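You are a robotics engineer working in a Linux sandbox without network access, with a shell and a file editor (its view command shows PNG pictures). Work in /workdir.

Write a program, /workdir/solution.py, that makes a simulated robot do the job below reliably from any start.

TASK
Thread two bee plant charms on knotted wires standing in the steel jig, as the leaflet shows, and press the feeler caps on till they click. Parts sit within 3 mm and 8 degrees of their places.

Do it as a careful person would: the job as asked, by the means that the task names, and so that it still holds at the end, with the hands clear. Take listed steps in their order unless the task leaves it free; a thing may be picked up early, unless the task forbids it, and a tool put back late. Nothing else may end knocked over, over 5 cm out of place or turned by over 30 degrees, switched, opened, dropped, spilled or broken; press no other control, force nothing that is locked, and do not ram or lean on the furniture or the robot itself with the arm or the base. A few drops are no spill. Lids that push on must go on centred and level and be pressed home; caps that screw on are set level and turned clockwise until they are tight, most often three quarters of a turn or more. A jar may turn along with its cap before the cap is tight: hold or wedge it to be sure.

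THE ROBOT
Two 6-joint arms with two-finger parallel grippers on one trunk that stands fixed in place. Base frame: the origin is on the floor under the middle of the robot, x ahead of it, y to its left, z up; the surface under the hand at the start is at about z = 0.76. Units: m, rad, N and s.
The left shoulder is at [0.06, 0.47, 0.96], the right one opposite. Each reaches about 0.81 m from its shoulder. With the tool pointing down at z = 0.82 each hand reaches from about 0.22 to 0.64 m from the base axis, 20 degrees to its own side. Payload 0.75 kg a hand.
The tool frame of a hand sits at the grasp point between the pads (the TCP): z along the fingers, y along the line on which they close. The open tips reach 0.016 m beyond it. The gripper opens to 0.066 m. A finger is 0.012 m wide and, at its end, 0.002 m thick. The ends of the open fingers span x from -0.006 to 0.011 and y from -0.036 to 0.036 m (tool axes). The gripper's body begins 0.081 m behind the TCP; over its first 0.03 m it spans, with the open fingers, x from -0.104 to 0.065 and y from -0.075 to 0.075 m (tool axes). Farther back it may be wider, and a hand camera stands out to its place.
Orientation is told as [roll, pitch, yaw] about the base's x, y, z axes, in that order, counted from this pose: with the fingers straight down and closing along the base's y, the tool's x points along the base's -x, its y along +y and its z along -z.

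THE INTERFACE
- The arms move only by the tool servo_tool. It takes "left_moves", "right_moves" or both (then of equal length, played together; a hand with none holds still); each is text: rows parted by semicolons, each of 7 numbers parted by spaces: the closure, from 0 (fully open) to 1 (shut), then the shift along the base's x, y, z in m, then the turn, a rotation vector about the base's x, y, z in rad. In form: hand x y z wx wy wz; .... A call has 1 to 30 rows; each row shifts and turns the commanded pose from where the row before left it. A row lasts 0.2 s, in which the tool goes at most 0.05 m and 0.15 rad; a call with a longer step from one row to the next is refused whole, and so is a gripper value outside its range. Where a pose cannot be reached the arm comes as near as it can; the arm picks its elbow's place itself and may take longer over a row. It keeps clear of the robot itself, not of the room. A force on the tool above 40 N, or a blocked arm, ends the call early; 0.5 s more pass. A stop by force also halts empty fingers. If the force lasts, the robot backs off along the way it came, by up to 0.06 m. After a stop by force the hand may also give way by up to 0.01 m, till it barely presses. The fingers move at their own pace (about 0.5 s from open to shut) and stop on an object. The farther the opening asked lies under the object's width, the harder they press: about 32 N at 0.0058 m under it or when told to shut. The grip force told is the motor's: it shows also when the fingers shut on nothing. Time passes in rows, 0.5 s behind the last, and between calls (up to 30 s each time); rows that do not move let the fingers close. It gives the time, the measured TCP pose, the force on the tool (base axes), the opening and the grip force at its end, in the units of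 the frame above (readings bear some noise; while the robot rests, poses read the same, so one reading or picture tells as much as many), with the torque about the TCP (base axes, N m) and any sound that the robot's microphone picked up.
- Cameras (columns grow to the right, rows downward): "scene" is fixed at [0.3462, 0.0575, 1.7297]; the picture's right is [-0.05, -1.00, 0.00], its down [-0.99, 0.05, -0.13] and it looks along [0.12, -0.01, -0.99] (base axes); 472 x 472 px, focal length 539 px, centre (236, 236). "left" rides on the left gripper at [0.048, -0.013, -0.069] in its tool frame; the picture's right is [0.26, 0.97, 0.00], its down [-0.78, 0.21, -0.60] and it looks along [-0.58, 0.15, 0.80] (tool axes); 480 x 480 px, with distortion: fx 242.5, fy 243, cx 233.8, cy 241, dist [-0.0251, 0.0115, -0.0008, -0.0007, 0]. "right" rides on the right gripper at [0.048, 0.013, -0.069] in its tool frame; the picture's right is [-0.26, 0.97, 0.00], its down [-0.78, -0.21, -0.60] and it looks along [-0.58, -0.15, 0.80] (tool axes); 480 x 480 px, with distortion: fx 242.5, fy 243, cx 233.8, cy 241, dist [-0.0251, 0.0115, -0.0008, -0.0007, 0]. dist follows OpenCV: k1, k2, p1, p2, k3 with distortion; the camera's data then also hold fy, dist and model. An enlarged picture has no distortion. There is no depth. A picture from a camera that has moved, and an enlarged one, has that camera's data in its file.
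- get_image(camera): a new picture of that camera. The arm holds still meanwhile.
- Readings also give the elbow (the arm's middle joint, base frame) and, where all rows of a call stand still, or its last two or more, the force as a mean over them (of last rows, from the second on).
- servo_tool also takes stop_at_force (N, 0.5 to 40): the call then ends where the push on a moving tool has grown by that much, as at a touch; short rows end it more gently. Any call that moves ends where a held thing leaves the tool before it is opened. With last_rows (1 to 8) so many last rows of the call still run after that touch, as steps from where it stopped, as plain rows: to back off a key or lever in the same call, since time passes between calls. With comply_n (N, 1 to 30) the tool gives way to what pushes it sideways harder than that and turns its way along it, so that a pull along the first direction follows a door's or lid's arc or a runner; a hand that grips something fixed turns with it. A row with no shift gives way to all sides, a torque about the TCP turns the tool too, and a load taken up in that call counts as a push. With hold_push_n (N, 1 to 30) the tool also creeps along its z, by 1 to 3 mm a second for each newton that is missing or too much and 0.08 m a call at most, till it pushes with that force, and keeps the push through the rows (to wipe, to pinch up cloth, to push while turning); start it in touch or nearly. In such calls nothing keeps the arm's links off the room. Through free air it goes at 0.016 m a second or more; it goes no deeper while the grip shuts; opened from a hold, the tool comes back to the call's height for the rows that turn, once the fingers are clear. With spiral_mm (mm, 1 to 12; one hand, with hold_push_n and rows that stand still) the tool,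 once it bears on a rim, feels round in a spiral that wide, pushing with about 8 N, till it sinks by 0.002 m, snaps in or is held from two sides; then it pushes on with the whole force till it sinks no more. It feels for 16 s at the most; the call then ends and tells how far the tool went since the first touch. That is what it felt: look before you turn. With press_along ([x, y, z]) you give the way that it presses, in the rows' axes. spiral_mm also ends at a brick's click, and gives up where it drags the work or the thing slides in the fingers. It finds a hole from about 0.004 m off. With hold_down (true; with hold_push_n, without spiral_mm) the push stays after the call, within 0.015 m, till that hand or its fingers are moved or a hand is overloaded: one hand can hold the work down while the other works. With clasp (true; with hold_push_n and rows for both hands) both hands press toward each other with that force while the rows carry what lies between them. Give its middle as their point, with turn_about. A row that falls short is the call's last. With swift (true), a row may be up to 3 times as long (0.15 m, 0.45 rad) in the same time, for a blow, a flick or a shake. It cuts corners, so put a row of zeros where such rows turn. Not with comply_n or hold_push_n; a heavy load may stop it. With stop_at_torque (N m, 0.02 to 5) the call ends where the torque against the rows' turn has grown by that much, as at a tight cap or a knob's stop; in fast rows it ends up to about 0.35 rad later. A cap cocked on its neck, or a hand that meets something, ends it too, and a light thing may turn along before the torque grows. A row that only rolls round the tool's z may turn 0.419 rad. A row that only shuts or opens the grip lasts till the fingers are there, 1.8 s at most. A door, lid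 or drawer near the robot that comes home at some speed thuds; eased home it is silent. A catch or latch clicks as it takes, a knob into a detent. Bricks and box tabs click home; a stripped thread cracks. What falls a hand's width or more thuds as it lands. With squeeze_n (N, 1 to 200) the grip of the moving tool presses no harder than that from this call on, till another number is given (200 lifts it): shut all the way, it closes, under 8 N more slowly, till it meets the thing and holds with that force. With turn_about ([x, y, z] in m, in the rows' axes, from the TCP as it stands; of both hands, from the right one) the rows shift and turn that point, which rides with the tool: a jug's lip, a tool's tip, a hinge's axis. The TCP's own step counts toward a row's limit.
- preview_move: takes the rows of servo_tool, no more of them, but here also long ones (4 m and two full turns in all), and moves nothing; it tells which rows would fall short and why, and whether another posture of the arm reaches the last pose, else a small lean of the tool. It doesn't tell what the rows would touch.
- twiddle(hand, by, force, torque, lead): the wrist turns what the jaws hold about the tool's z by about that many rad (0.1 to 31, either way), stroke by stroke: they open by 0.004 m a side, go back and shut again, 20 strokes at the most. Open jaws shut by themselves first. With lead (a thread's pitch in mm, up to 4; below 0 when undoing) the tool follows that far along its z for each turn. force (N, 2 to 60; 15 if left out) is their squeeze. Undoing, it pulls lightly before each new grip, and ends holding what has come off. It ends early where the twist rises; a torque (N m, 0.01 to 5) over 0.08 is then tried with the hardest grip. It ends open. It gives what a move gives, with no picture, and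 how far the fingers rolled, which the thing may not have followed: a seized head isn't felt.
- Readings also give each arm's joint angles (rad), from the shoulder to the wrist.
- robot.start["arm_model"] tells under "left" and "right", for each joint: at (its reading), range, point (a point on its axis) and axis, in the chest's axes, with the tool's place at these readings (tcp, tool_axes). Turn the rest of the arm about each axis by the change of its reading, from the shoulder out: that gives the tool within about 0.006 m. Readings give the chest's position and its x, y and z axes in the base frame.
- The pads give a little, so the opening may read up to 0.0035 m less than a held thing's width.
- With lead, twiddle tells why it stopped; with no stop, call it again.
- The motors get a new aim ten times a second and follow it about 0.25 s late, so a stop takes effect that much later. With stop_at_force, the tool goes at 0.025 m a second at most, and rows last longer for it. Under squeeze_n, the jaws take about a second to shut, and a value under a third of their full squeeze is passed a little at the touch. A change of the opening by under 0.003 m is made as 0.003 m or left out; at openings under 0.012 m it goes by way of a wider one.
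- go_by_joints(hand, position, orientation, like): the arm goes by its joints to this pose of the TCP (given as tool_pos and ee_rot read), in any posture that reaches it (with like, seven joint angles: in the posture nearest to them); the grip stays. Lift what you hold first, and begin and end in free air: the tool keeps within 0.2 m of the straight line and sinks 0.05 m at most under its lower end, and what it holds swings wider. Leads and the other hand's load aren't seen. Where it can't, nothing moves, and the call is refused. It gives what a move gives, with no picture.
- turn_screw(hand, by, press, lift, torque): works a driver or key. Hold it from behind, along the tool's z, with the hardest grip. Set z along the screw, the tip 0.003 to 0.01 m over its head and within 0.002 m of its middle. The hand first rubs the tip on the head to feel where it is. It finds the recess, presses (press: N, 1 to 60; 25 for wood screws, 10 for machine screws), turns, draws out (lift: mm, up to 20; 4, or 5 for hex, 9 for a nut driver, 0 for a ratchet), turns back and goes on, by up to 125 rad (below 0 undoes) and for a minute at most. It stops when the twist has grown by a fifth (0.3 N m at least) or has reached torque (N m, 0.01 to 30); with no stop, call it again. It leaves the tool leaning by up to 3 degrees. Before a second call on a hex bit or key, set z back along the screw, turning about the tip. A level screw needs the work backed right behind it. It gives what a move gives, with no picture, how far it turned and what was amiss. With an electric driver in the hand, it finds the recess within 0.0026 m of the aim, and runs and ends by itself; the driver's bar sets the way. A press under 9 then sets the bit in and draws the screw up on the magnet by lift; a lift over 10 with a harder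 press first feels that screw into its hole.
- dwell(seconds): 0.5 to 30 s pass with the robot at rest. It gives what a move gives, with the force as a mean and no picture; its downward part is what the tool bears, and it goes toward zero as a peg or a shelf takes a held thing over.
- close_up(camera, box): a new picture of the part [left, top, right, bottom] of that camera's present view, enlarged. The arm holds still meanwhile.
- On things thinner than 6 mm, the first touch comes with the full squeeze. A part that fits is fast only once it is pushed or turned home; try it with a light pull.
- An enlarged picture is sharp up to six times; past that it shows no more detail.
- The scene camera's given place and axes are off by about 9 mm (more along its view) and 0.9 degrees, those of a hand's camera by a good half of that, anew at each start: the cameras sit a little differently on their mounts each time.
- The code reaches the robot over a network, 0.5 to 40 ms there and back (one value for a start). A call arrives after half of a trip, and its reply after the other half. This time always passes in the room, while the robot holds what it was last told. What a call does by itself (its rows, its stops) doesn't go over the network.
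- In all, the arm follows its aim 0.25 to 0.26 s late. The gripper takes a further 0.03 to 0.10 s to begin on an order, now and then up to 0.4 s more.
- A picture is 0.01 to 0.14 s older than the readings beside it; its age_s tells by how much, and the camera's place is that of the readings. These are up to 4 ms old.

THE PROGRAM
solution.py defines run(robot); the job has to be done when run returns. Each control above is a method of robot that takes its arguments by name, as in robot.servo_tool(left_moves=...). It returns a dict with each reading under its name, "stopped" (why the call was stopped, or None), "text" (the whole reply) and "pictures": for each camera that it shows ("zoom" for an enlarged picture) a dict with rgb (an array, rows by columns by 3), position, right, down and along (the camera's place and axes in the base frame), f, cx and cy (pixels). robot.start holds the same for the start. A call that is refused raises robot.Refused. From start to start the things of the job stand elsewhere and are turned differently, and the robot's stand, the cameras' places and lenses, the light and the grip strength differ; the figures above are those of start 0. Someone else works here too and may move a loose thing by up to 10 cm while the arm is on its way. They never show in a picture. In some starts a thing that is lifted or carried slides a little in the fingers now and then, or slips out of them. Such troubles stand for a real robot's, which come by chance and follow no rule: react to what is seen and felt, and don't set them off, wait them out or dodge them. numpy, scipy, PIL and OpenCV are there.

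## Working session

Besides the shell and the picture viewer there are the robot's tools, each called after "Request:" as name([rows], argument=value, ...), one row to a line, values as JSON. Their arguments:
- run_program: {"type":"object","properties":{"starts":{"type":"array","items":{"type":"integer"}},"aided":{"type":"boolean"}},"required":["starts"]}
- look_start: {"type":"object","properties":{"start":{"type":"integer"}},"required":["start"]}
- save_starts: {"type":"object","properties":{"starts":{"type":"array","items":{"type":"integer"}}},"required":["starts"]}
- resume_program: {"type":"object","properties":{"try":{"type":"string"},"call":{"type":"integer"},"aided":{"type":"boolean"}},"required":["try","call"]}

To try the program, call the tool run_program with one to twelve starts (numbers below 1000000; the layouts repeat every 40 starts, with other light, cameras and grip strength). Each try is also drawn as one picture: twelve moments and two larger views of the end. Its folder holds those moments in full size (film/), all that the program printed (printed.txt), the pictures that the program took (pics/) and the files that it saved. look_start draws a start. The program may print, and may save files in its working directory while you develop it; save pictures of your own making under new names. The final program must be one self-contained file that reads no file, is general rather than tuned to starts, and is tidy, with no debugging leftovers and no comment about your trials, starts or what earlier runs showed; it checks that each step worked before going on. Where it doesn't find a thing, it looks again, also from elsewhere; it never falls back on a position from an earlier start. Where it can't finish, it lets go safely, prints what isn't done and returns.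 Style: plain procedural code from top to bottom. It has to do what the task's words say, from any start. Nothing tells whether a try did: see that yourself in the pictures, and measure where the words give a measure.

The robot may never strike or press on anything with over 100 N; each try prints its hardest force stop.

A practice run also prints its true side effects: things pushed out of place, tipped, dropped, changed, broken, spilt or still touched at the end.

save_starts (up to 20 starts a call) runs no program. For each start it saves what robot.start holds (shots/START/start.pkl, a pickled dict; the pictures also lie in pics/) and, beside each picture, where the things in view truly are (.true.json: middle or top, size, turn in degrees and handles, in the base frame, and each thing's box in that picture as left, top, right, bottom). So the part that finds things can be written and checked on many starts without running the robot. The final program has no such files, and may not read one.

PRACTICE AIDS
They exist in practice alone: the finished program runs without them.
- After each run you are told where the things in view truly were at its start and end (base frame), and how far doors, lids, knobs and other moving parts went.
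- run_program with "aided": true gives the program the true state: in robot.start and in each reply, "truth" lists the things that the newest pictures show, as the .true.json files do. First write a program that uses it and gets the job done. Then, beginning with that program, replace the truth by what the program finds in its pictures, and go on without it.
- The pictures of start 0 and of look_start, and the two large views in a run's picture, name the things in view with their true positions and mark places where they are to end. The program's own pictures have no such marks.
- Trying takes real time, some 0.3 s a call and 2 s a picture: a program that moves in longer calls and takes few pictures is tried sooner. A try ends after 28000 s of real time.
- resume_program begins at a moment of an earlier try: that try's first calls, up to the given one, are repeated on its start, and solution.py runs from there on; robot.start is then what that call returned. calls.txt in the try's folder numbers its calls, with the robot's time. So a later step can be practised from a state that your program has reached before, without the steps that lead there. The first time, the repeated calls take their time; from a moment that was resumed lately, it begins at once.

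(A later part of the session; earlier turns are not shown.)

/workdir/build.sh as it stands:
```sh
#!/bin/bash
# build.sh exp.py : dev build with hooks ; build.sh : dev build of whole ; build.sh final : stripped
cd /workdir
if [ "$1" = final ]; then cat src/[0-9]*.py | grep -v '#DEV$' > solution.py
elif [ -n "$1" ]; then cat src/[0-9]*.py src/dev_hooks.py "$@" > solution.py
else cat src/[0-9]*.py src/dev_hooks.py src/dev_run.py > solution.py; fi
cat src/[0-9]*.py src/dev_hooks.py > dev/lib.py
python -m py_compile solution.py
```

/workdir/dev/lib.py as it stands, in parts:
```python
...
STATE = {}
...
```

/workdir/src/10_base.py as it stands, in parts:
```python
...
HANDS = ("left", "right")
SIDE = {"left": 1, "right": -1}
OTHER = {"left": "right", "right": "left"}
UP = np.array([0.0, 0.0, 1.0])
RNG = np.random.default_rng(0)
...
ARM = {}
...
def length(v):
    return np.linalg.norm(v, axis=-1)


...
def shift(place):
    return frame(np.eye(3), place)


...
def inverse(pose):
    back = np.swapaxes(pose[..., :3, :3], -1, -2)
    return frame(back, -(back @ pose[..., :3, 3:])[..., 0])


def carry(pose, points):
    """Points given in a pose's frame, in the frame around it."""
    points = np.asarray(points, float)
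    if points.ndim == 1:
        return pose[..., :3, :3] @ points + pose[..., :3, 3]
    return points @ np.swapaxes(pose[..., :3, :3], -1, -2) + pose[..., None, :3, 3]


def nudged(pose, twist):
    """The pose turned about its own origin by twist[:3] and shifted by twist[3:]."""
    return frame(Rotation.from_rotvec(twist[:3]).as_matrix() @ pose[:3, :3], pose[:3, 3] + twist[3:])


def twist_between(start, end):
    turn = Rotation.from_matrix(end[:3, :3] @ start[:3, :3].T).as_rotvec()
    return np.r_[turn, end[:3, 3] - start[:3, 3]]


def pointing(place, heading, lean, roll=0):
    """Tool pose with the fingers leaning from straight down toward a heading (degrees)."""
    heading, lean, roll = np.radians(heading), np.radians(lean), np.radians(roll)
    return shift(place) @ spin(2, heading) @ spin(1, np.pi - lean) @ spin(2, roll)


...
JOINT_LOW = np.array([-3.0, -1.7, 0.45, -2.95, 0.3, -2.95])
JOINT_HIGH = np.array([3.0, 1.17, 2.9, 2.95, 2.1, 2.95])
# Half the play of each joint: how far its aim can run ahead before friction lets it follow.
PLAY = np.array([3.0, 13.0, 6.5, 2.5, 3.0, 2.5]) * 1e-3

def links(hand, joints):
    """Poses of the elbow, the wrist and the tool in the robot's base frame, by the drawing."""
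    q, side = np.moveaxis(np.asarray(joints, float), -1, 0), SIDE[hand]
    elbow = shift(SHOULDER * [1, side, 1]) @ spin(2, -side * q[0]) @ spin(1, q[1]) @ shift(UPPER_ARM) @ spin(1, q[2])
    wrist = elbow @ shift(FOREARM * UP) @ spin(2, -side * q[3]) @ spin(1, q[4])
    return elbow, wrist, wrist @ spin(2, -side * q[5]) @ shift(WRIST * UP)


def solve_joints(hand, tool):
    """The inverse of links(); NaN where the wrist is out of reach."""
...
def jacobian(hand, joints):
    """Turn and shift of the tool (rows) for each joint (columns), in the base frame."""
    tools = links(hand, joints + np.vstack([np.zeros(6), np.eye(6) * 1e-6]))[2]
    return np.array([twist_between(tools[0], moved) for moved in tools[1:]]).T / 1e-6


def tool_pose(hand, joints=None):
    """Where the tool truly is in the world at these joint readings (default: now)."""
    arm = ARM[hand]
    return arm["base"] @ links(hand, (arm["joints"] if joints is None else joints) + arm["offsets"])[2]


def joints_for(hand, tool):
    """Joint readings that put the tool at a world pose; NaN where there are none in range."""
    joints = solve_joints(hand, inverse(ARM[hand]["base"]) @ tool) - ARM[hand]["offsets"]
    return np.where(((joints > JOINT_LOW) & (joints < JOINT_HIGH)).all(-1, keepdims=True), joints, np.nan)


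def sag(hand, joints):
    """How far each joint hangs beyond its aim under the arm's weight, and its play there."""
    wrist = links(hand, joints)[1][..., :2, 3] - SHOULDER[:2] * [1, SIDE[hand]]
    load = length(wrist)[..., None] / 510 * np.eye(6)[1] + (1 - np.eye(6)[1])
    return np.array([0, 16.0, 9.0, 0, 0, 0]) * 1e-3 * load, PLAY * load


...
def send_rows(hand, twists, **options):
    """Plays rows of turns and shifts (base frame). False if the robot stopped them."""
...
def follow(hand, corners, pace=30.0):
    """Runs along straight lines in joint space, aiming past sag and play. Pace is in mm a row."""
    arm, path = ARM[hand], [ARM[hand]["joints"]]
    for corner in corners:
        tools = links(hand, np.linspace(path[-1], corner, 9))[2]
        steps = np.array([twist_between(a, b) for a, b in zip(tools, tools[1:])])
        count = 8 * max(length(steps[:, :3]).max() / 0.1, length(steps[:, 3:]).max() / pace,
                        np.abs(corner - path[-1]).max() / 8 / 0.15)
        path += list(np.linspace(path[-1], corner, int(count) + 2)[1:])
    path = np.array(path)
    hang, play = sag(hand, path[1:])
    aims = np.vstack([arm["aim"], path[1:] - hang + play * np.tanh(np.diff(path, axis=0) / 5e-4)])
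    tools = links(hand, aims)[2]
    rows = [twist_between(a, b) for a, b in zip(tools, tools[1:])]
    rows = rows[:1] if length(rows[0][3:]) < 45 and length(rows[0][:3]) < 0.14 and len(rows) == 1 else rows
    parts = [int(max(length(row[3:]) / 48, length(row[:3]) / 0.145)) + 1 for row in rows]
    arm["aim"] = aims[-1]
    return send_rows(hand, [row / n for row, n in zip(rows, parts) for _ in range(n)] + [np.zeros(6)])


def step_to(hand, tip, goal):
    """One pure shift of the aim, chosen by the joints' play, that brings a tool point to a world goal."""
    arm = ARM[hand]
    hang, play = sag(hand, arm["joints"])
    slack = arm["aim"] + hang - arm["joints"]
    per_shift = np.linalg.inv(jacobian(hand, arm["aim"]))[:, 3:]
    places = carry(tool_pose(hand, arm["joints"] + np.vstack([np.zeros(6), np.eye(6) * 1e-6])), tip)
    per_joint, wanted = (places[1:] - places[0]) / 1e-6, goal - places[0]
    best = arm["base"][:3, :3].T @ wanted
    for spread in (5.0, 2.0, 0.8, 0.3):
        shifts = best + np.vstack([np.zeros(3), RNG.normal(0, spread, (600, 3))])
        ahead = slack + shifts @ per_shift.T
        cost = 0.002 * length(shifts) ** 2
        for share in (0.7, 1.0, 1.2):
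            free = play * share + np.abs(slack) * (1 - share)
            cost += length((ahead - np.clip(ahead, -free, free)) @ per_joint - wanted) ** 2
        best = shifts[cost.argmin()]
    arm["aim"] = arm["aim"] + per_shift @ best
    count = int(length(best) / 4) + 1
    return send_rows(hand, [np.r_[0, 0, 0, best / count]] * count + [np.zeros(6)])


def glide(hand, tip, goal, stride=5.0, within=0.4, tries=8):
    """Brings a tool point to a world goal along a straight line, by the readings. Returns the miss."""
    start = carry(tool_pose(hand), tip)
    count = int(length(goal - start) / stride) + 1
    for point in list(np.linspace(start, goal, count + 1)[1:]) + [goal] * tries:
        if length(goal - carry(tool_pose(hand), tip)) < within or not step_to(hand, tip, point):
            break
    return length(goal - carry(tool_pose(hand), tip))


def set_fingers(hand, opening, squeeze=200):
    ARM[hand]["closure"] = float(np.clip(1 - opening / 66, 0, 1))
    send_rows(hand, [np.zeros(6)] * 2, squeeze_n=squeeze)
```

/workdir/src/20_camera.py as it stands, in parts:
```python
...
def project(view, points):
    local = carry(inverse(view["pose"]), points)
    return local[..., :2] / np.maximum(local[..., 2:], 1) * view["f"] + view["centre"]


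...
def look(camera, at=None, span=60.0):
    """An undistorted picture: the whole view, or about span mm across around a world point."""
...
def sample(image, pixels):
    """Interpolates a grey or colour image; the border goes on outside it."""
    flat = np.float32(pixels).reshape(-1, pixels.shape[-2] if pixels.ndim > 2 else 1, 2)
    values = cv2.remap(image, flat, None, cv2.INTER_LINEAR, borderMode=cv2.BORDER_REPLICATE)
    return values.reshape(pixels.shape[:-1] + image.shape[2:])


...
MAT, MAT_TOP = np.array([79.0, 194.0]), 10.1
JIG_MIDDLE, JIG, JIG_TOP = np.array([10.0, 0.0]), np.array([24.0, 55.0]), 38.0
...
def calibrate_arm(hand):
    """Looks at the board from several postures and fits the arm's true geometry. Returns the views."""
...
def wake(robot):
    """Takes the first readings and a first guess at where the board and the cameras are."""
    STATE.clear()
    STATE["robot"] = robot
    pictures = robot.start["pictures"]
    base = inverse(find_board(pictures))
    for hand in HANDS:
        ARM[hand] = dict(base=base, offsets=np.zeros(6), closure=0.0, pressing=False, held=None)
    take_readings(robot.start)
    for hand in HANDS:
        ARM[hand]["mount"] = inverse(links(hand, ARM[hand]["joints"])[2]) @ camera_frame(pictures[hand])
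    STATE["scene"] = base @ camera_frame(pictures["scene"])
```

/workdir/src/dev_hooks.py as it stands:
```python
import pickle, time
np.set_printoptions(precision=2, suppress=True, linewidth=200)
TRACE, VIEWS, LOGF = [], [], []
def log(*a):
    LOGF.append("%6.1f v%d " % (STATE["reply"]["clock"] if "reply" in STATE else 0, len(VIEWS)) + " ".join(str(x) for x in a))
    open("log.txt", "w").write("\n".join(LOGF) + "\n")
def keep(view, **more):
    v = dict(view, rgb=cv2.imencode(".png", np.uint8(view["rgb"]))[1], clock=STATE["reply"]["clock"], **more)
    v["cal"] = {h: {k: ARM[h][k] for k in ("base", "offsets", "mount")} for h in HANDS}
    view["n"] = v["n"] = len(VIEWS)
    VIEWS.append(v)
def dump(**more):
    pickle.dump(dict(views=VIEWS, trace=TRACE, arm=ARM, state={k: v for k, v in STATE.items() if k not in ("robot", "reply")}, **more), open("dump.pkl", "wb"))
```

```bash
cd /workdir; python - <<'E'
s=open('src/10_base.py').read()
s=s.replace("""    rows = rows[:1] if length(rows[0][3:]) < 45 and length(rows[0][:3]) < 0.14 and len(rows) == 1 else rows
""","")
s=s.replace("PLAY = np.array([3.0, 13.0, 6.5, 2.5, 3.0, 2.5]) * 1e-3","PLAY = np.array([3.6, 15.5, 7.5, 3.0, 3.6, 3.0]) * 1e-3")
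s=s.replace("np.array([0, 16.0, 9.0, 0, 0, 0])","np.array([0, 19.0, 9.0, 0, 0, 0])")
a=s.index("def step_to"); b=s.index("def glide")
s=s[:a]+'''def step_to(hand, tip, goal, weights=(1, 1, 0.6)):
    """One pure shift of the aim that brings a tool point toward a world goal.

    Turns are taken in coarse jumps, so fine moves only shift. The shift is chosen by trying many
    against the joints' play and the scatter of the motors' aims.
    """
    arm, before = ARM[hand], ARM[hand]["joints"]
    hang, play = sag(hand, before)
    per_shift = np.linalg.inv(jacobian(hand, arm["aim"]))[:, 3:].T
    places = carry(tool_pose(hand, before + np.vstack([np.zeros(6), np.eye(6) * 1e-6])), tip)
    per_joint, wanted = (places[1:] - places[0]) / 1e-6, goal - places[0]
    scatter = RNG.normal(0, 0.5, (8, 1, 3)) @ per_shift + RNG.normal(0, 0.8e-3, (8, 1, 6))
    slacks = arm["aim"] + hang - before + np.vstack([scatter, -scatter])
    best = arm["base"][:3, :3].T @ wanted
    for spread, count in ((6.0, 1200), (2.0, 300), (0.7, 200), (0.3, 100)):
        shifts = best + np.vstack([np.zeros(3), RNG.normal(0, spread, (count, 3))])
        ahead = slacks + shifts @ per_shift
        miss = ((ahead - np.clip(ahead, -play, play)) @ per_joint - wanted) * weights
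        best = shifts[((miss ** 2).sum(-1).mean(0) + 0.0005 * length(shifts) ** 2).argmin()]
    arm["aim"] = arm["aim"] + best @ per_shift
    count = int(length(best) / 5) + 1
    done = send_rows(hand, [np.r_[0, 0, 0, best / count]] * count + [np.zeros(6)])
    if not arm["pressing"]:
        moved = arm["joints"] - before
        arm["aim"] += 0.4 * (np.abs(moved) > 1.2e-3) * (arm["joints"] - hang + np.sign(moved) * play - arm["aim"])
    return done


'''+s[b:]
open('src/10_base.py','w').write(s)
E
cat > dev/xh.py <<'E'
def travel(hand, joints):
    return follow(hand, [joints])
def go(hand, *a):
    q = joints_for(hand, pointing(*a))
    if np.isnan(q[0]): log("unreachable", hand, a); return False
    return travel(hand, q)
def boot(robot):
    wake(robot)
    for h in HANDS: go(h, (-190, 330 * SIDE[h], 270), 0, 0)
    for h in HANDS:
        calibrate_arm(h)
        go(h, (-190, 330 * SIDE[h], 270), 0, 0)
E
cat > dev/x2.py <<'E'
def run(robot):
    boot(robot)
    h = "left"; P = np.array([-120, 20, 190.])
    go("right", (-120, -170, 230), 80, 54); go("right", (-120, -75, 185), 80, 54)
    for heading in (0, -45, -90, -135, -180, 90, 45):
        if not go(h, P, heading, 0): continue
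        for o in ((0, 14, 66) if heading in (0, -90, 90) else (14,)):
            set_fingers(h, o); log(heading, o)
            look("right", carry(tool_pose(h), [0, 0, -15]), 90)
    go("right", (-120, -190, 260), 80, 54)
    for heading in (0, -90, -180):
        go(h, P, heading, 0); set_fingers(h, 66); look("right", carry(tool_pose(h), [0, 0, -100]), 330)
    for o in (66, 45, 25, 14, 9, 0):
        set_fingers(h, o); look(h, carry(tool_pose(h), [0, 0, 5]), 100 if o > 20 else 45)
    dump()
E
./build.sh dev/xh.py dev/x2.py
```

```text
(no output)
```

Request:
run_program(starts=[0])

```text
start 0: the program ran to its end; ended at 157 s after 96 calls; force stops 0; side effects: none; picture: runs/014_start0/film.png
truly, at the start (base frame, m): knotted twin wire middle [0.548, 0.146, 0.832], turned -90.0 degrees; tail bead middle [0.445, 0.155, 0.78], turned -90.0 degrees; striped body bead middle [0.553, -0.17, 0.771], turned -106.0 degrees; collar bead middle [0.445, 0.205, 0.779], turned -90.0 degrees; eyelet with wings middle [0.421, -0.001, 0.778], turned -169.0 degrees; eyed head bead middle [0.355, 0.081, 0.766], turned -43.0 degrees; knotted twin wire middle [0.548, -0.046, 0.832], turned -90.0 degrees; tail bead middle [0.445, -0.055, 0.78], turned -90.0 degrees; striped body bead middle [0.493, 0.274, 0.771], turned 19.0 degrees; collar bead middle [0.445, -0.105, 0.779], turned -90.0 degrees; eyelet with wings middle [0.59, 0.099, 0.766], turned -70.0 degrees; eyed head bead middle [0.367, 0.092, 0.766], turned 104.0 degrees; feeler cap middle [0.349, 0.015, 0.764], turned 159.0 degrees; feeler cap middle [0.372, -0.019, 0.764], turned -105.0 degrees; threading jig middle [0.505, 0.05, 0.784], turned -90.0 degrees; pin board middle [0.495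, 0.05, 0.777], turned -90.0 degrees
truly, at the end (base frame, m): knotted twin wire middle [0.548, 0.146, 0.832], turned -90.0 degrees; tail bead middle [0.445, 0.155, 0.78], turned -90.0 degrees; striped body bead middle [0.553, -0.17, 0.771], turned -106.0 degrees; collar bead middle [0.445, 0.205, 0.779], turned -90.0 degrees; eyelet with wings middle [0.421, -0.001, 0.778], turned -169.0 degrees; eyed head bead middle [0.355, 0.081, 0.766], turned -43.0 degrees; knotted twin wire middle [0.548, -0.046, 0.832], turned -90.0 degrees; tail bead middle [0.445, -0.055, 0.78], turned -90.0 degrees; striped body bead middle [0.493, 0.274, 0.771], turned 19.0 degrees; collar bead middle [0.445, -0.105, 0.779], turned -90.0 degrees; eyelet with wings middle [0.59, 0.099, 0.766], turned -70.0 degrees; eyed head bead middle [0.367, 0.092, 0.766], turned 104.0 degrees; feeler cap middle [0.349, 0.015, 0.764], turned 159.0 degrees; feeler cap middle [0.372, -0.019, 0.764], turned -105.0 degrees; threading jig middle [0.505, 0.05, 0.784], turned -90.0 degrees; pin board middle [0.495, 0.05, 0.777], turned -90.0 degrees
truly, parts that move: vise jaw slides from 0 (shut) to 30 (open) mm: 10 at the start, 10 to 10 on the way, 10 at the end; vise crank turns from 0 (shut) to 2690 (open) degrees: 900 at the start, 900 to 900 on the way, 900 at the end
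```

```bash
cd /workdir/dev; cat > dv.py <<'E'
from lib import *
import glob
def load(run,start=None):
    f=sorted(glob.glob(f'/workdir/runs/{int(run):03d}_start{"*" if start is None else start}/dump.pkl'))[0]
    D=pickle.load(open(f,'rb')); ARM.update(D['arm']); STATE.update(D['state'])
    for v in D['views']: v['png']=v['rgb']; v['rgb']=None
    return D
def V(D,n):
    v=dict(D['views'][n]); v['rgb']=np.float32(cv2.imdecode(v['png'],1)); return v
def img(v,gamma=1): return np.ascontiguousarray(np.uint8(255*(v['rgb'][...,::-1]/255)**gamma))
def dots(im,uv,col=(0,0,255),r=1):
    for u in np.reshape(uv,(-1,2)):
        if np.isfinite(u).all() and abs(u).max()<5000: cv2.circle(im,tuple(np.int32(u*16)),r*16 if r>=1 else int(r*16),col,-1,cv2.LINE_AA,4)
def sheet(ims,n=4,labels=None,flip=True,size=480,f='/workdir/dev/m.png'):
    W=np.zeros((size*((len(ims)+n-1)//n),size*min(n,len(ims)),3),'uint8')
    for k,i in enumerate(ims):
        i=cv2.resize(i,(size,size),interpolation=cv2.INTER_AREA); i=np.ascontiguousarray(i[::-1,::-1]) if flip else i
        if labels is not None: cv2.putText(i,str(labels[k]),(3,14),0,0.45,(0,0,0),3); cv2.putText(i,str(labels[k]),(3,14),0,0.45,(0,255,255),1)
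        W[size*(k//n):size*(k//n+1),size*(k%n):size*(k%n+1)]=i
    cv2.imwrite(f,W)
if __name__=='__main__':
    import sys
    D=load(sys.argv[1],sys.argv[2]); ns=eval(sys.argv[3]); g=float(sys.argv[4]) if len(sys.argv)>4 else 1; sz=int(sys.argv[5]) if len(sys.argv)>5 else 480
    sheet([img(V(D,n),g) for n in ns],1920//sz,labels=list(ns),size=sz)
E
cat ../runs/014_start0/log.txt; python dv.py 14 0 "range(16,32)" 0.6 384
```

```text
  42.7 v8 calibrated left 8 [1.1 1.1 1.5 1.3 0.8 1.9 1.2 1.6] [  5.  -5.  10. -48.   1. -53.] [-15.4   -3.85   0.64   8.26  -2.99   0.21]
  83.8 v16 calibrated right 8 [1.  1.1 0.7 1.1 1.  2.1 1.3 1. ] [  2.  -2.   1. -13. -10. -42.] [11.37 -8.65  0.06  0.16 -3.83  3.44]
  98.9 v16 0 0
 100.0 v17 0 14
 101.2 v18 0 66
 104.7 v19 -45 14
 108.1 v20 -90 0
 109.3 v21 -90 14
 110.6 v22 -90 66
 114.3 v23 -135 14
 117.6 v24 -180 14
 129.6 v25 90 0
 130.5 v26 90 14
 131.9 v27 90 66
 135.5 v28 45 14
```

View /workdir/dev/m.png

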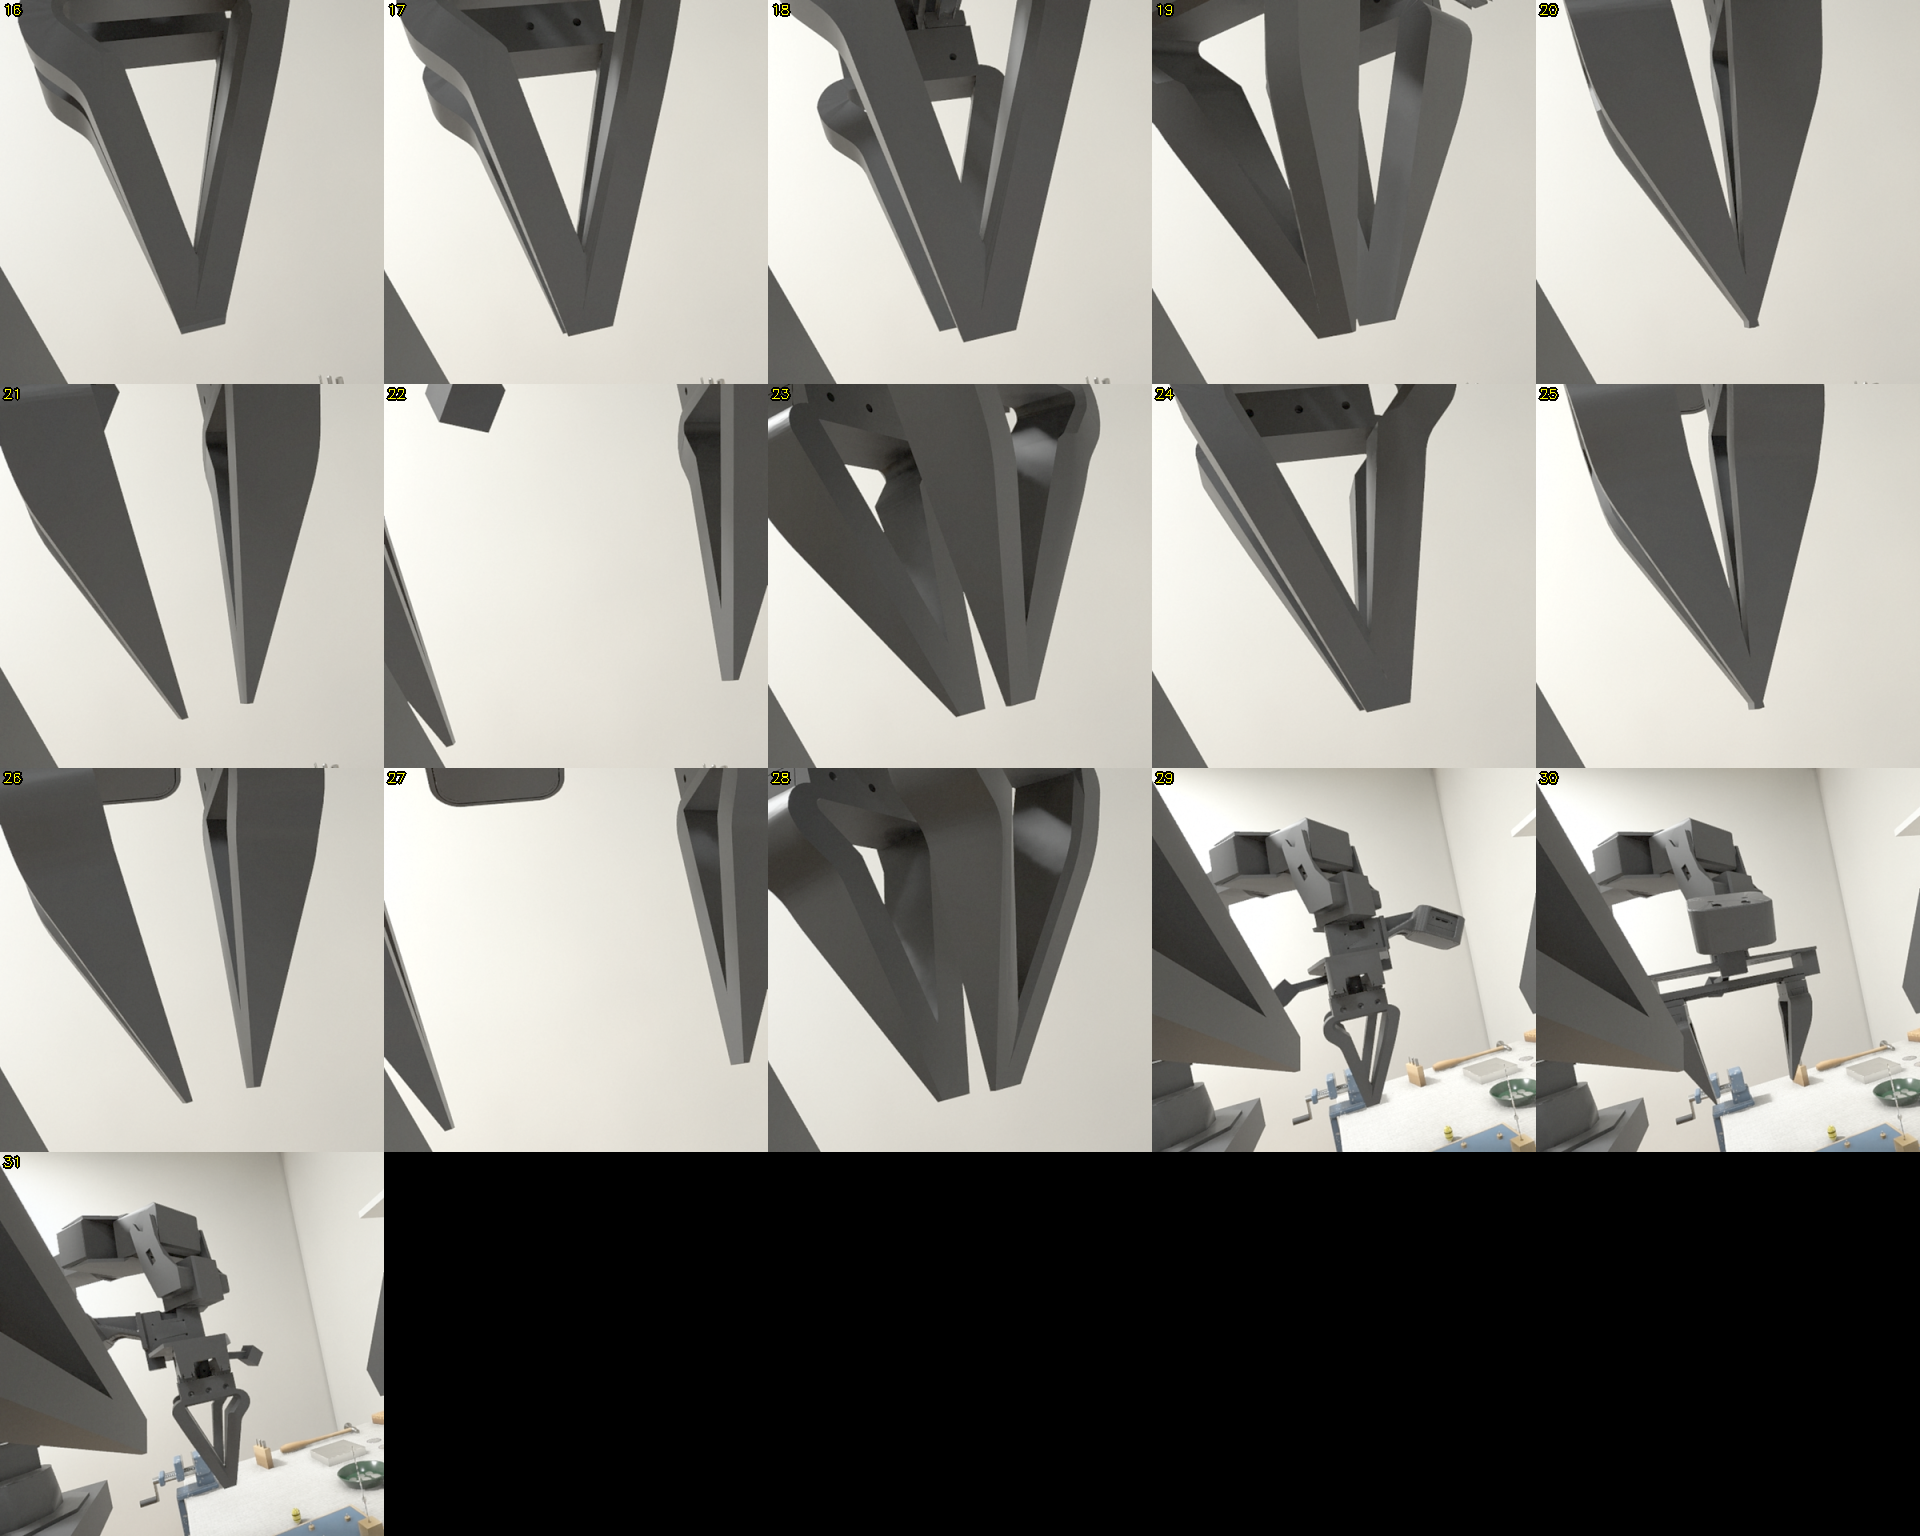

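```bash
cd /workdir/dev; cat > b11.py <<'E'
from dv import *
D=load(14,0)
def rect(n,ax,c,lo,hi,ppm,grid):
    v=V(D,n); T=tool_pose('left',v['arms']['left'][0])
    a=np.arange(lo[0],hi[0],1/ppm); z=np.arange(lo[1],hi[1],1/ppm); A,Z=np.meshgrid(a,z)
    X=np.zeros(A.shape+(3,)); X[...,ax]=A; X[...,1-ax]=c; X[...,2]=Z
    im=np.uint8(255*(sample(v['rgb'],project(v,carry(T,X)))/255)**.6)[...,::-1].copy()
    for g in range(-300,300,grid):
        x=int((g-lo[0])*ppm); y=int((g-lo[1])*ppm)
        cv2.line(im,(x,0),(x,2000),(0,0,255) if g==0 else (200,160,0),1); cv2.line(im,(0,y),(2000,y),(0,0,255) if g==0 else (200,160,0),1)
        if g%(2*grid)==0: cv2.putText(im,str(g),(x+1,10),0,.35,(0,0,200)); cv2.putText(im,str(g),(0,y-1),0,.35,(0,0,200))
    print(n,carry(inverse(T),v['pose'][:3,3]))
    return im
ims=[rect(17,0,-9,(-30,-60),(30,20),8,5),rect(24,0,9,(-30,-60),(30,20),8,5),rect(21,1,0,(-30,-60),(30,20),8,5),rect(26,1,0,(-30,-60),(30,20),8,5)]
b=[rect(29,0,0,(-130,-240),(110,30),2,20),rect(31,0,0,(-130,-240),(110,30),2,20),rect(30,1,0,(-120,-240),(120,30),2,20)]
b.append(np.zeros_like(b[0]))
cv2.imwrite('m.png',np.vstack([np.hstack(ims),np.hstack(b)]))
E
python b11.py
```

```text
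17 [  22.16 -169.53    9.23]
24 [-21.59 173.61  10.54]
21 [-173.23  -22.69    8.38]
26 [172.7   23.41  14.01]
29 [  23.29 -289.88  -69.89]
31 [-22.78 290.91 -71.09]
30 [-289.98  -23.53  -69.76]
```

View /workdir/dev/m.png

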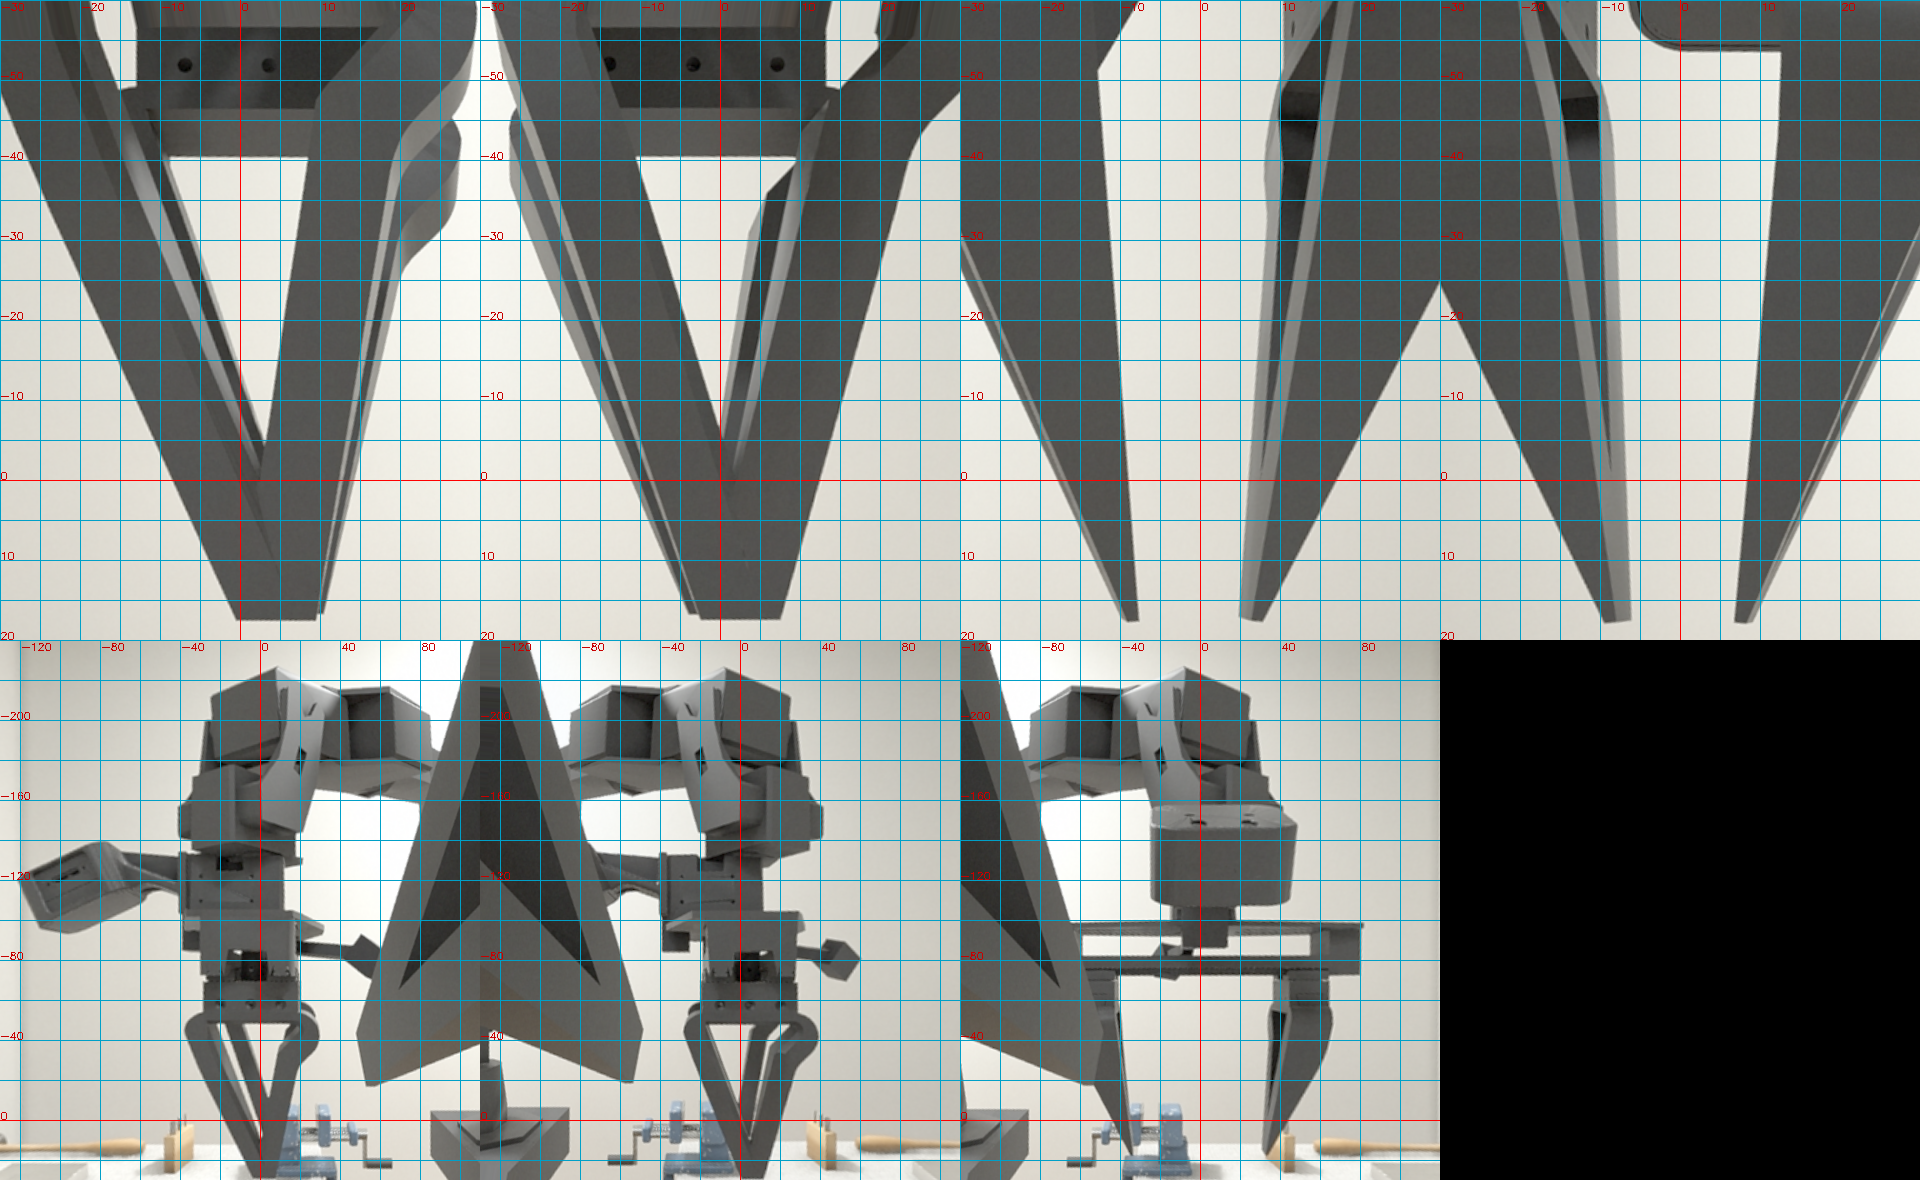

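```bash
cd /workdir; cat > src/15_room.py <<'E'
# ---------------------------------------------------------------- the hand's shape, obstacles and paths

TIP = 16.0  # the fingers end this far beyond the tool's origin
BOARD, BLOCKS, BLOCK_TOP = np.array([85.0, 200.0]), np.array([[54.0, 95.0], [54.0, -95.0]]), 34.0
PEGS = [(x, y * side) for x, y in ((2, 90), (2, 130), (2, 172), (54, 158), (-50, 105), (-50, 155)) for side in (1, -1)]
PARK = (-190, 330, 270)


def finger_section(depth, opening):
    """Limits in x and the inner and outer y of a finger at a depth behind its end."""
    inner = opening / 2 - 0.4 + 0.077 * depth
    return (max(-1.5 - 0.41 * depth, -32), 8.5 + 0.24 * depth + 6 * (depth > 55),
            inner, inner + min(1.5 + 0.45 * depth, 26))


def hand_balls(hand, opening):
    """The hand as balls (x, y, z, radius) in the tool frame, with more margin farther from the tips."""
    balls = []
    for depth in (0.7, 3.5, 7, 11.5, 17, 25, 35, 47, 60, 74):
        low, high, inner, outer = finger_section(depth, opening)
        radius = (outer - inner) / 2
        for x in np.linspace(low + radius, high - radius, 4 if depth < 10 else 3):
            balls += [(x, side * (inner + radius), TIP - depth, radius + 0.06 * depth) for side in (1, -1)]
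    balls += [(x, y, -88, 27) for x in (-12, 12) for y in (-58, -29, 0, 29, 58)]
    balls += [(*(ARM[hand]["mount"][:3, 3] + [3, 0, -11]), 18), (32, -13 * SIDE[hand], -84, 12)]
    balls += [(-10, 0, -125, 40), (-10, 0, -160, 40), (0, 0, -200, 42), (-55, 0, -120, 22), (-95, 10, -116, 36), (-95, -10, -116, 36)]
    return np.array(balls, float)


def arm_balls(hand, joints, opening, load=None):
    """Centres in the world and radii of the balls of a hand, its forearm and what it holds."""
    balls = hand_balls(hand, opening)
    balls = balls if load is None else np.vstack([load, balls])
    elbow, wrist, tool = (ARM[hand]["base"] @ link for link in links(hand, joints + ARM[hand]["offsets"]))
    forearm = carry(elbow, np.outer([0, 60, 120, 180, 235], UP))
    return np.concatenate([carry(tool, balls[:, :3]), forearm], -2), np.r_[balls[:, 3], [36.0] * 5]


def boxes(centres, halves=0.0, radii=0.0):
    """Obstacles are rounded boxes: centre, half sizes, radius."""
    centres = np.reshape(centres, (-1, 3))
    return np.hstack([centres, np.broadcast_to(halves, centres.shape), np.broadcast_to(radii, len(centres))[:, None]])


def bench():
    """The fixed things."""
    return np.vstack([
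        boxes([0, 0, -50], [1000, 1000, 50]), boxes([0, 0, 0], [*BOARD, MAT_TOP]),
        boxes([*JIG_MIDDLE, 0], [*JIG, JIG_TOP]), boxes([[*block, 0] for block in BLOCKS], [11, 11, BLOCK_TOP]),
        boxes([[*peg, 11] for peg in PEGS], 0, 5), boxes([[*peg, 15] for peg in PEGS], [0, 0, 5], 1),
        boxes([400, 0, 0], [195, 1000, 270]), boxes([[0, 700, 0], [0, -700, 0]], [1000, 310, 110])])


def obstacles(hand, without=()):
    """Everything that a hand must keep clear of, but for the named things."""
    other = OTHER[hand]
    centres, radii = arm_balls(other, ARM[other]["joints"], ARM[other]["opening"])
    stout = (radii > 6) | (np.arange(len(radii)) % 4 == 0)
    found = [bench(), boxes(centres[stout], 0, radii[stout] + 8)]
    found += [thing_boxes(thing) for thing in STATE["things"] if all(thing is not skip for skip in without)]
    return np.vstack(found)


def gaps(centres, radii, things):
    """Free distance from each ball to the nearest obstacle."""
    flat = np.float32(centres).reshape(-1, 3)
    low, high = flat.min(0) - radii.max() - 30, flat.max(0) + radii.max() + 30
    reach = things[:, 3:6] + things[:, 6:]
    nearest = np.full(len(flat), 30 + radii.max(), np.float32)
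    for thing in np.float32(things[((things[:, :3] + reach > low) & (things[:, :3] - reach < high)).all(1)]):
        outside = np.abs(flat - thing[:3]) - thing[3:6]
        beyond = np.maximum(outside, 0)
        distance = np.sqrt(np.einsum("ij,ij->i", beyond, beyond))
        if thing[3:6].all():
            distance += np.minimum(np.maximum(np.maximum(outside[:, 0], outside[:, 1]), outside[:, 2]), 0)
        np.minimum(nearest, distance - thing[6], out=nearest)
    return np.minimum(nearest.reshape(centres.shape[:-1]) - radii, 30)


def clearance(hand, joints, opening, things, load=None):
    """Least free distance of the arm in each posture, also between its wrist box and its own forearm."""
    centres, radii = arm_balls(hand, joints, opening, load)
    own = length(centres[..., -7:-5, None, :] - centres[..., None, -5:, :]).min((-1, -2)) - 62
    return np.minimum(gaps(centres, radii, things).min(-1), np.where(own < 0, own, 30))


def travel(hand, goal, margin=12.0):
    """Goes to a posture by a free way, lifting over things if need be. False if there is none."""
    arm, held = ARM[hand], ARM[hand]["held"]
    start, things = arm["joints"], obstacles(hand, [held])
    load = None if held is None else load_balls(held["kind"], held["grip"])
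    ends = clearance(hand, np.array([start, goal]), arm["opening"], things, load) - 1.5
    raised = [lift * np.eye(6)[1] for lift in (0, 0.05, 0.12, 0.22, 0.35)]
    ways = [[start - a, goal - b] for a in raised for b in raised]
    ways.sort(key=lambda way: -way[0][1] - way[1][1])
    for _ in range(150):
        middle = (start + goal) / 2 + RNG.normal(0, [0.25, 0.2, 0.25, 0.4, 0.3, 0.4]) - raised[4]
        ways.append([start - raised[RNG.integers(5)], np.clip(middle, JOINT_LOW, JOINT_HIGH), goal - raised[RNG.integers(5)]])
    for way in ways:
        corners = [start] + way + [goal]
        path = np.vstack([np.linspace(a, b, int(np.abs(b - a) @ [70, 70, 50, 20, 25, 12]) + 2)
                          for a, b in zip(corners, corners[1:])])
        tips = tool_pose(hand, path)[:, :3, 3]
        needed = np.minimum(ends[0] + 0.15 * length(tips - tips[0]), ends[1] + 0.15 * length(tips - tips[-1]))
        needed = np.minimum(needed, margin)
        if all((clearance(hand, path[first::5], arm["opening"], things, load) >= needed[first::5]).all()
               for first in (0, 2, 4, 1, 3)):
            return follow(hand, [b for a, b in zip(corners, corners[1:]) if np.abs(b - a).max() > 1e-6] or [goal])
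    log("no way for", hand, ends)  #DEV
    return False


def park(hand):
    goal = joints_for(hand, pointing(np.multiply(PARK, [1, SIDE[hand], 1]), 0, 0))
    return np.abs(goal - ARM[hand]["joints"]).max() < 0.05 or travel(hand, goal)


def straight(hand, goal, pace=10.0):
    """Takes the tool along a straight line to a pose, or as far along it as the arm reaches."""
    start = tool_pose(hand)
    twist = twist_between(start, goal)
    count = int(length(twist[3:]) / 15 + length(twist[:3]) / 0.1) + 1
    poses = np.array([nudged(start, twist * share) for share in np.linspace(0, 1, count + 1)[1:]])
    corners = solve_joints(hand, inverse(ARM[hand]["base"]) @ poses) - ARM[hand]["offsets"]
    corners = corners[np.cumsum(np.isnan(corners[:, 0])) == 0]
    return len(corners) > 0 and follow(hand, corners, pace) and len(corners) == count


E
sed -i 's/    STATE\["robot"\] = robot/    STATE.update(robot=robot, things=[])/' src/20_camera.py
cat > dev/xh.py <<'E'
def go(hand, *a):
    q = joints_for(hand, pointing(*a))
    if np.isnan(q[0]): log("unreachable", hand, a); return False
    return travel(hand, q)
def boot(robot):
    wake(robot)
    for h in HANDS: park(h)
    for h in HANDS:
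        calibrate_arm(h)
        park(h)
def truth(name=None):
    tr = STATE["reply"].get("truth", [])
    b = STATE.setdefault("tb", [np.array(t["centre"]) * 1e3 * [1, 1, 0] + [0, 0, 760] for t in STATE["robot"].start["truth"] if t["name"] == "pin board"][0])
    return [(t["name"], np.array(t["centre"]) * 1e3 - b, t["yaw"], t["tilt"]) for t in tr if name is None or name in t["name"]]
def ttruth(name):
    STATE["robot"].get_image(camera="scene")
    r = STATE["robot"].get_image(camera="scene")
    return [(t["name"], (np.array(t["centre"]) * 1e3 - STATE["tb"]), t["yaw"], t["tilt"]) for t in r.get("truth", []) if name in t["name"]]
E
cat > dev/x3.py <<'E'
def thing_boxes(t): return t
def grab(h, c, heading, lean, pad, opening, squeeze=200):
    T = pointing(c, heading, lean) @ shift(-np.array(pad, float))
    set_fingers(h, opening)
    q = joints_for(h, shift([0, 0, 30]) @ T)
    if np.isnan(q[0]) or not travel(h, q): log("cannot", c); return None
    look(h, np.array(c, float), 60)
    straight(h, shift([0, 0, 5]) @ T)
    m = glide(h, np.array(pad, float), np.array(c, float), 3, 0.6, 5)
    look(h, np.array(c, float), 40)
    set_fingers(h, 0, squeeze); log("grabbed", c, "miss", round(m, 2), "opening", ARM[h]["opening"], STATE["reply"][h + "_finger_force"])
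    look(h, np.array(c, float), 40)
    straight(h, shift([0, 0, 30]) @ T); log("lifted", ARM[h]["opening"])
    return T
def showit(h, pad, lean, span, heads=(0, -60, -100)):
    for hd in heads:
        if go(h, (-110, 10, 170), hd, lean):
            c = carry(tool_pose(h), pad); look("right", c, span)
    look(h, c, span); log("shown", ARM[h]["opening"])
def putback(h, T, pad, opening):
    travel(h, joints_for(h, shift([0, 0, 30]) @ T)); straight(h, shift([0, 0, 5]) @ T)
    glide(h, np.array(pad, float), carry(T, pad), 3, 0.6, 4); set_fingers(h, opening); look(h, carry(T, pad), 40); straight(h, shift([0, 0, 30]) @ T)
def run(robot):
    boot(robot); truth()
    STATE["things"] = [boxes([[54, 95, 0], [54, -95, 0]], [0, 0, 133], 3)]
    log(truth())
    go("right", (-110, -85, 170), 80, 54)
    h = "left"
    for c, hd, lean, pad, o, sq, span in (((-50, 105, 21), -40, 40, (3.5, 0, 12), 22, 10, 30), ((-50, 155, 19), -40, 40, (3.5, 0, 12), 24, 200, 30), ((-110, 184, 11), -20, 40, (3.5, 0, 11), 24, 5, 40), ((-103, 76, 6), -40, 30, (4.5, 0, 12.5), 24, 200, 30)):
        T = grab(h, c, hd, lean, pad, o, sq)
        if T is None: continue
        showit(h, np.array(pad, float), lean, span); putback(h, T, pad, o)
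    look(h, np.array([-123, 125, 4.]), 60)
    dump()
E
./build.sh dev/xh.py dev/x3.py
```

```text
(no output)
```

Request:
run_program(starts=[2], aided=true)

```text
start 2: the program crashed; ended at 88 s after 38 calls; force stops 0; side effects: none; picture: runs/015_start2/film.png
truly, at the start (base frame, m): knotted twin wire middle [0.548, 0.046, 0.832], turned -90.0 degrees; tail bead middle [0.445, 0.055, 0.78], turned -90.0 degrees; striped body bead middle [0.589, -0.18, 0.771], turned 64.0 degrees; collar bead middle [0.445, 0.105, 0.779], turned -90.0 degrees; eyelet with wings middle [0.363, -0.071, 0.769], turned 65.0 degrees; eyed head bead middle [0.35, -0.021, 0.766], turned 126.0 degrees; knotted twin wire middle [0.548, -0.146, 0.832], turned -90.0 degrees; tail bead middle [0.445, -0.155, 0.78], turned -90.0 degrees; striped body bead middle [0.385, 0.134, 0.771], turned 68.0 degrees; collar bead middle [0.445, -0.205, 0.779], turned -90.0 degrees; eyelet with wings middle [0.398, -0.064, 0.764], turned -100.0 degrees; eyed head bead middle [0.392, 0.026, 0.766], turned 145.0 degrees; feeler cap middle [0.378, -0.169, 0.764], turned -67.0 degrees; feeler cap middle [0.372, 0.075, 0.764], turned 50.0 degrees; threading jig middle [0.505, -0.05, 0.784], turned -90.0 degrees; pin board middle [0.495, -0.05, 0.777], turned -90.0 degrees
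truly, at the end (base frame, m): knotted twin wire middle [0.548, 0.046, 0.832], turned -90.0 degrees; tail bead middle [0.445, 0.055, 0.78], turned -90.0 degrees; striped body bead middle [0.589, -0.18, 0.771], turned 64.0 degrees; collar bead middle [0.445, 0.105, 0.779], turned -90.0 degrees; eyelet with wings middle [0.363, -0.071, 0.769], turned 65.0 degrees; eyed head bead middle [0.35, -0.021, 0.766], turned 126.0 degrees; knotted twin wire middle [0.548, -0.146, 0.832], turned -90.0 degrees; tail bead middle [0.445, -0.155, 0.78], turned -90.0 degrees; striped body bead middle [0.385, 0.134, 0.771], turned 68.0 degrees; collar bead middle [0.445, -0.205, 0.779], turned -90.0 degrees; eyelet with wings middle [0.398, -0.064, 0.764], turned -100.0 degrees; eyed head bead middle [0.392, 0.026, 0.766], turned 145.0 degrees; feeler cap middle [0.378, -0.169, 0.764], turned -67.0 degrees; feeler cap middle [0.372, 0.075, 0.764], turned 50.0 degrees; vise jaw middle [0.329, 0.47, 0.824], slid to 0.01 (shut 0.0, open 0.03); vise crank middle [0.278, 0.47, 0.792], turned to 900.0 degrees (shut 0.0, open 2690.0)
truly, parts that move: vise jaw slides from 0 (shut) to 30 (open) mm: 10 at the start, 10 to 10 on the way, 10 at the end; vise crank turns from 0 (shut) to 2690 (open) degrees: 900 at the start, 900 to 900 on the way, 900 at the end
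Traceback (most recent call last):
  File "solution.py", line 651, in run
    boot(robot); truth()
                 ~~~~~^^
  File "solution.py", line 623, in truth
    return [(t["name"], np.array(t["centre"]) * 1e3 - b, t["yaw"], t["tilt"]) for t in tr if name is None or name in t["name"]]
                                                         ~^^^^^^^
KeyError: 'yaw'
```

```bash
cd /workdir/dev; cat ../runs/015_start2/log.txt | cut -c1-1500; python dv.py 15 2 "range(16,48)" 0.8 240
```

```text
  43.0 v8 calibrated left 8 [1.5 1.  1.  0.8 0.8 2.  0.9 1.5] [-10.  -7.  -2. -17.  34.  -0.] [-1.82 -8.31  0.35  0.69 -3.05  1.82]
  84.8 v16 calibrated right 8 [1.2 0.8 0.7 0.7 0.7 1.8 0.8 1.1] [ 17.   3.   7. -42.  25. -79.] [ 6.79 -0.56 -1.14  0.98  3.11 -9.48]Traceback (most recent call last):
  File "/workdir/dev/dv.py", line 23, in <module>
    D=load(sys.argv[1],sys.argv[2]); ns=eval(sys.argv[3]); g=float(sys.argv[4]) if len(sys.argv)>4 else 1; sz=int(sys.argv[5]) if len(sys.argv)>5 else 480
  File "/workdir/dev/dv.py", line 4, in load
    f=sorted(glob.glob(f'/workdir/runs/{int(run):03d}_start{"*" if start is None else start}/dump.pkl'))[0]
      ~~~~~~~~~~~~~~~~~~~~~~~~~~~~~~~~~~~~~~~~~~~~~~~~~~~~~~~~~~~~~~~~~~~~~~~~~~~~~~~~~~~~~~~~~~~~~~~~~~^^^
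IndexError: list index out of range
```

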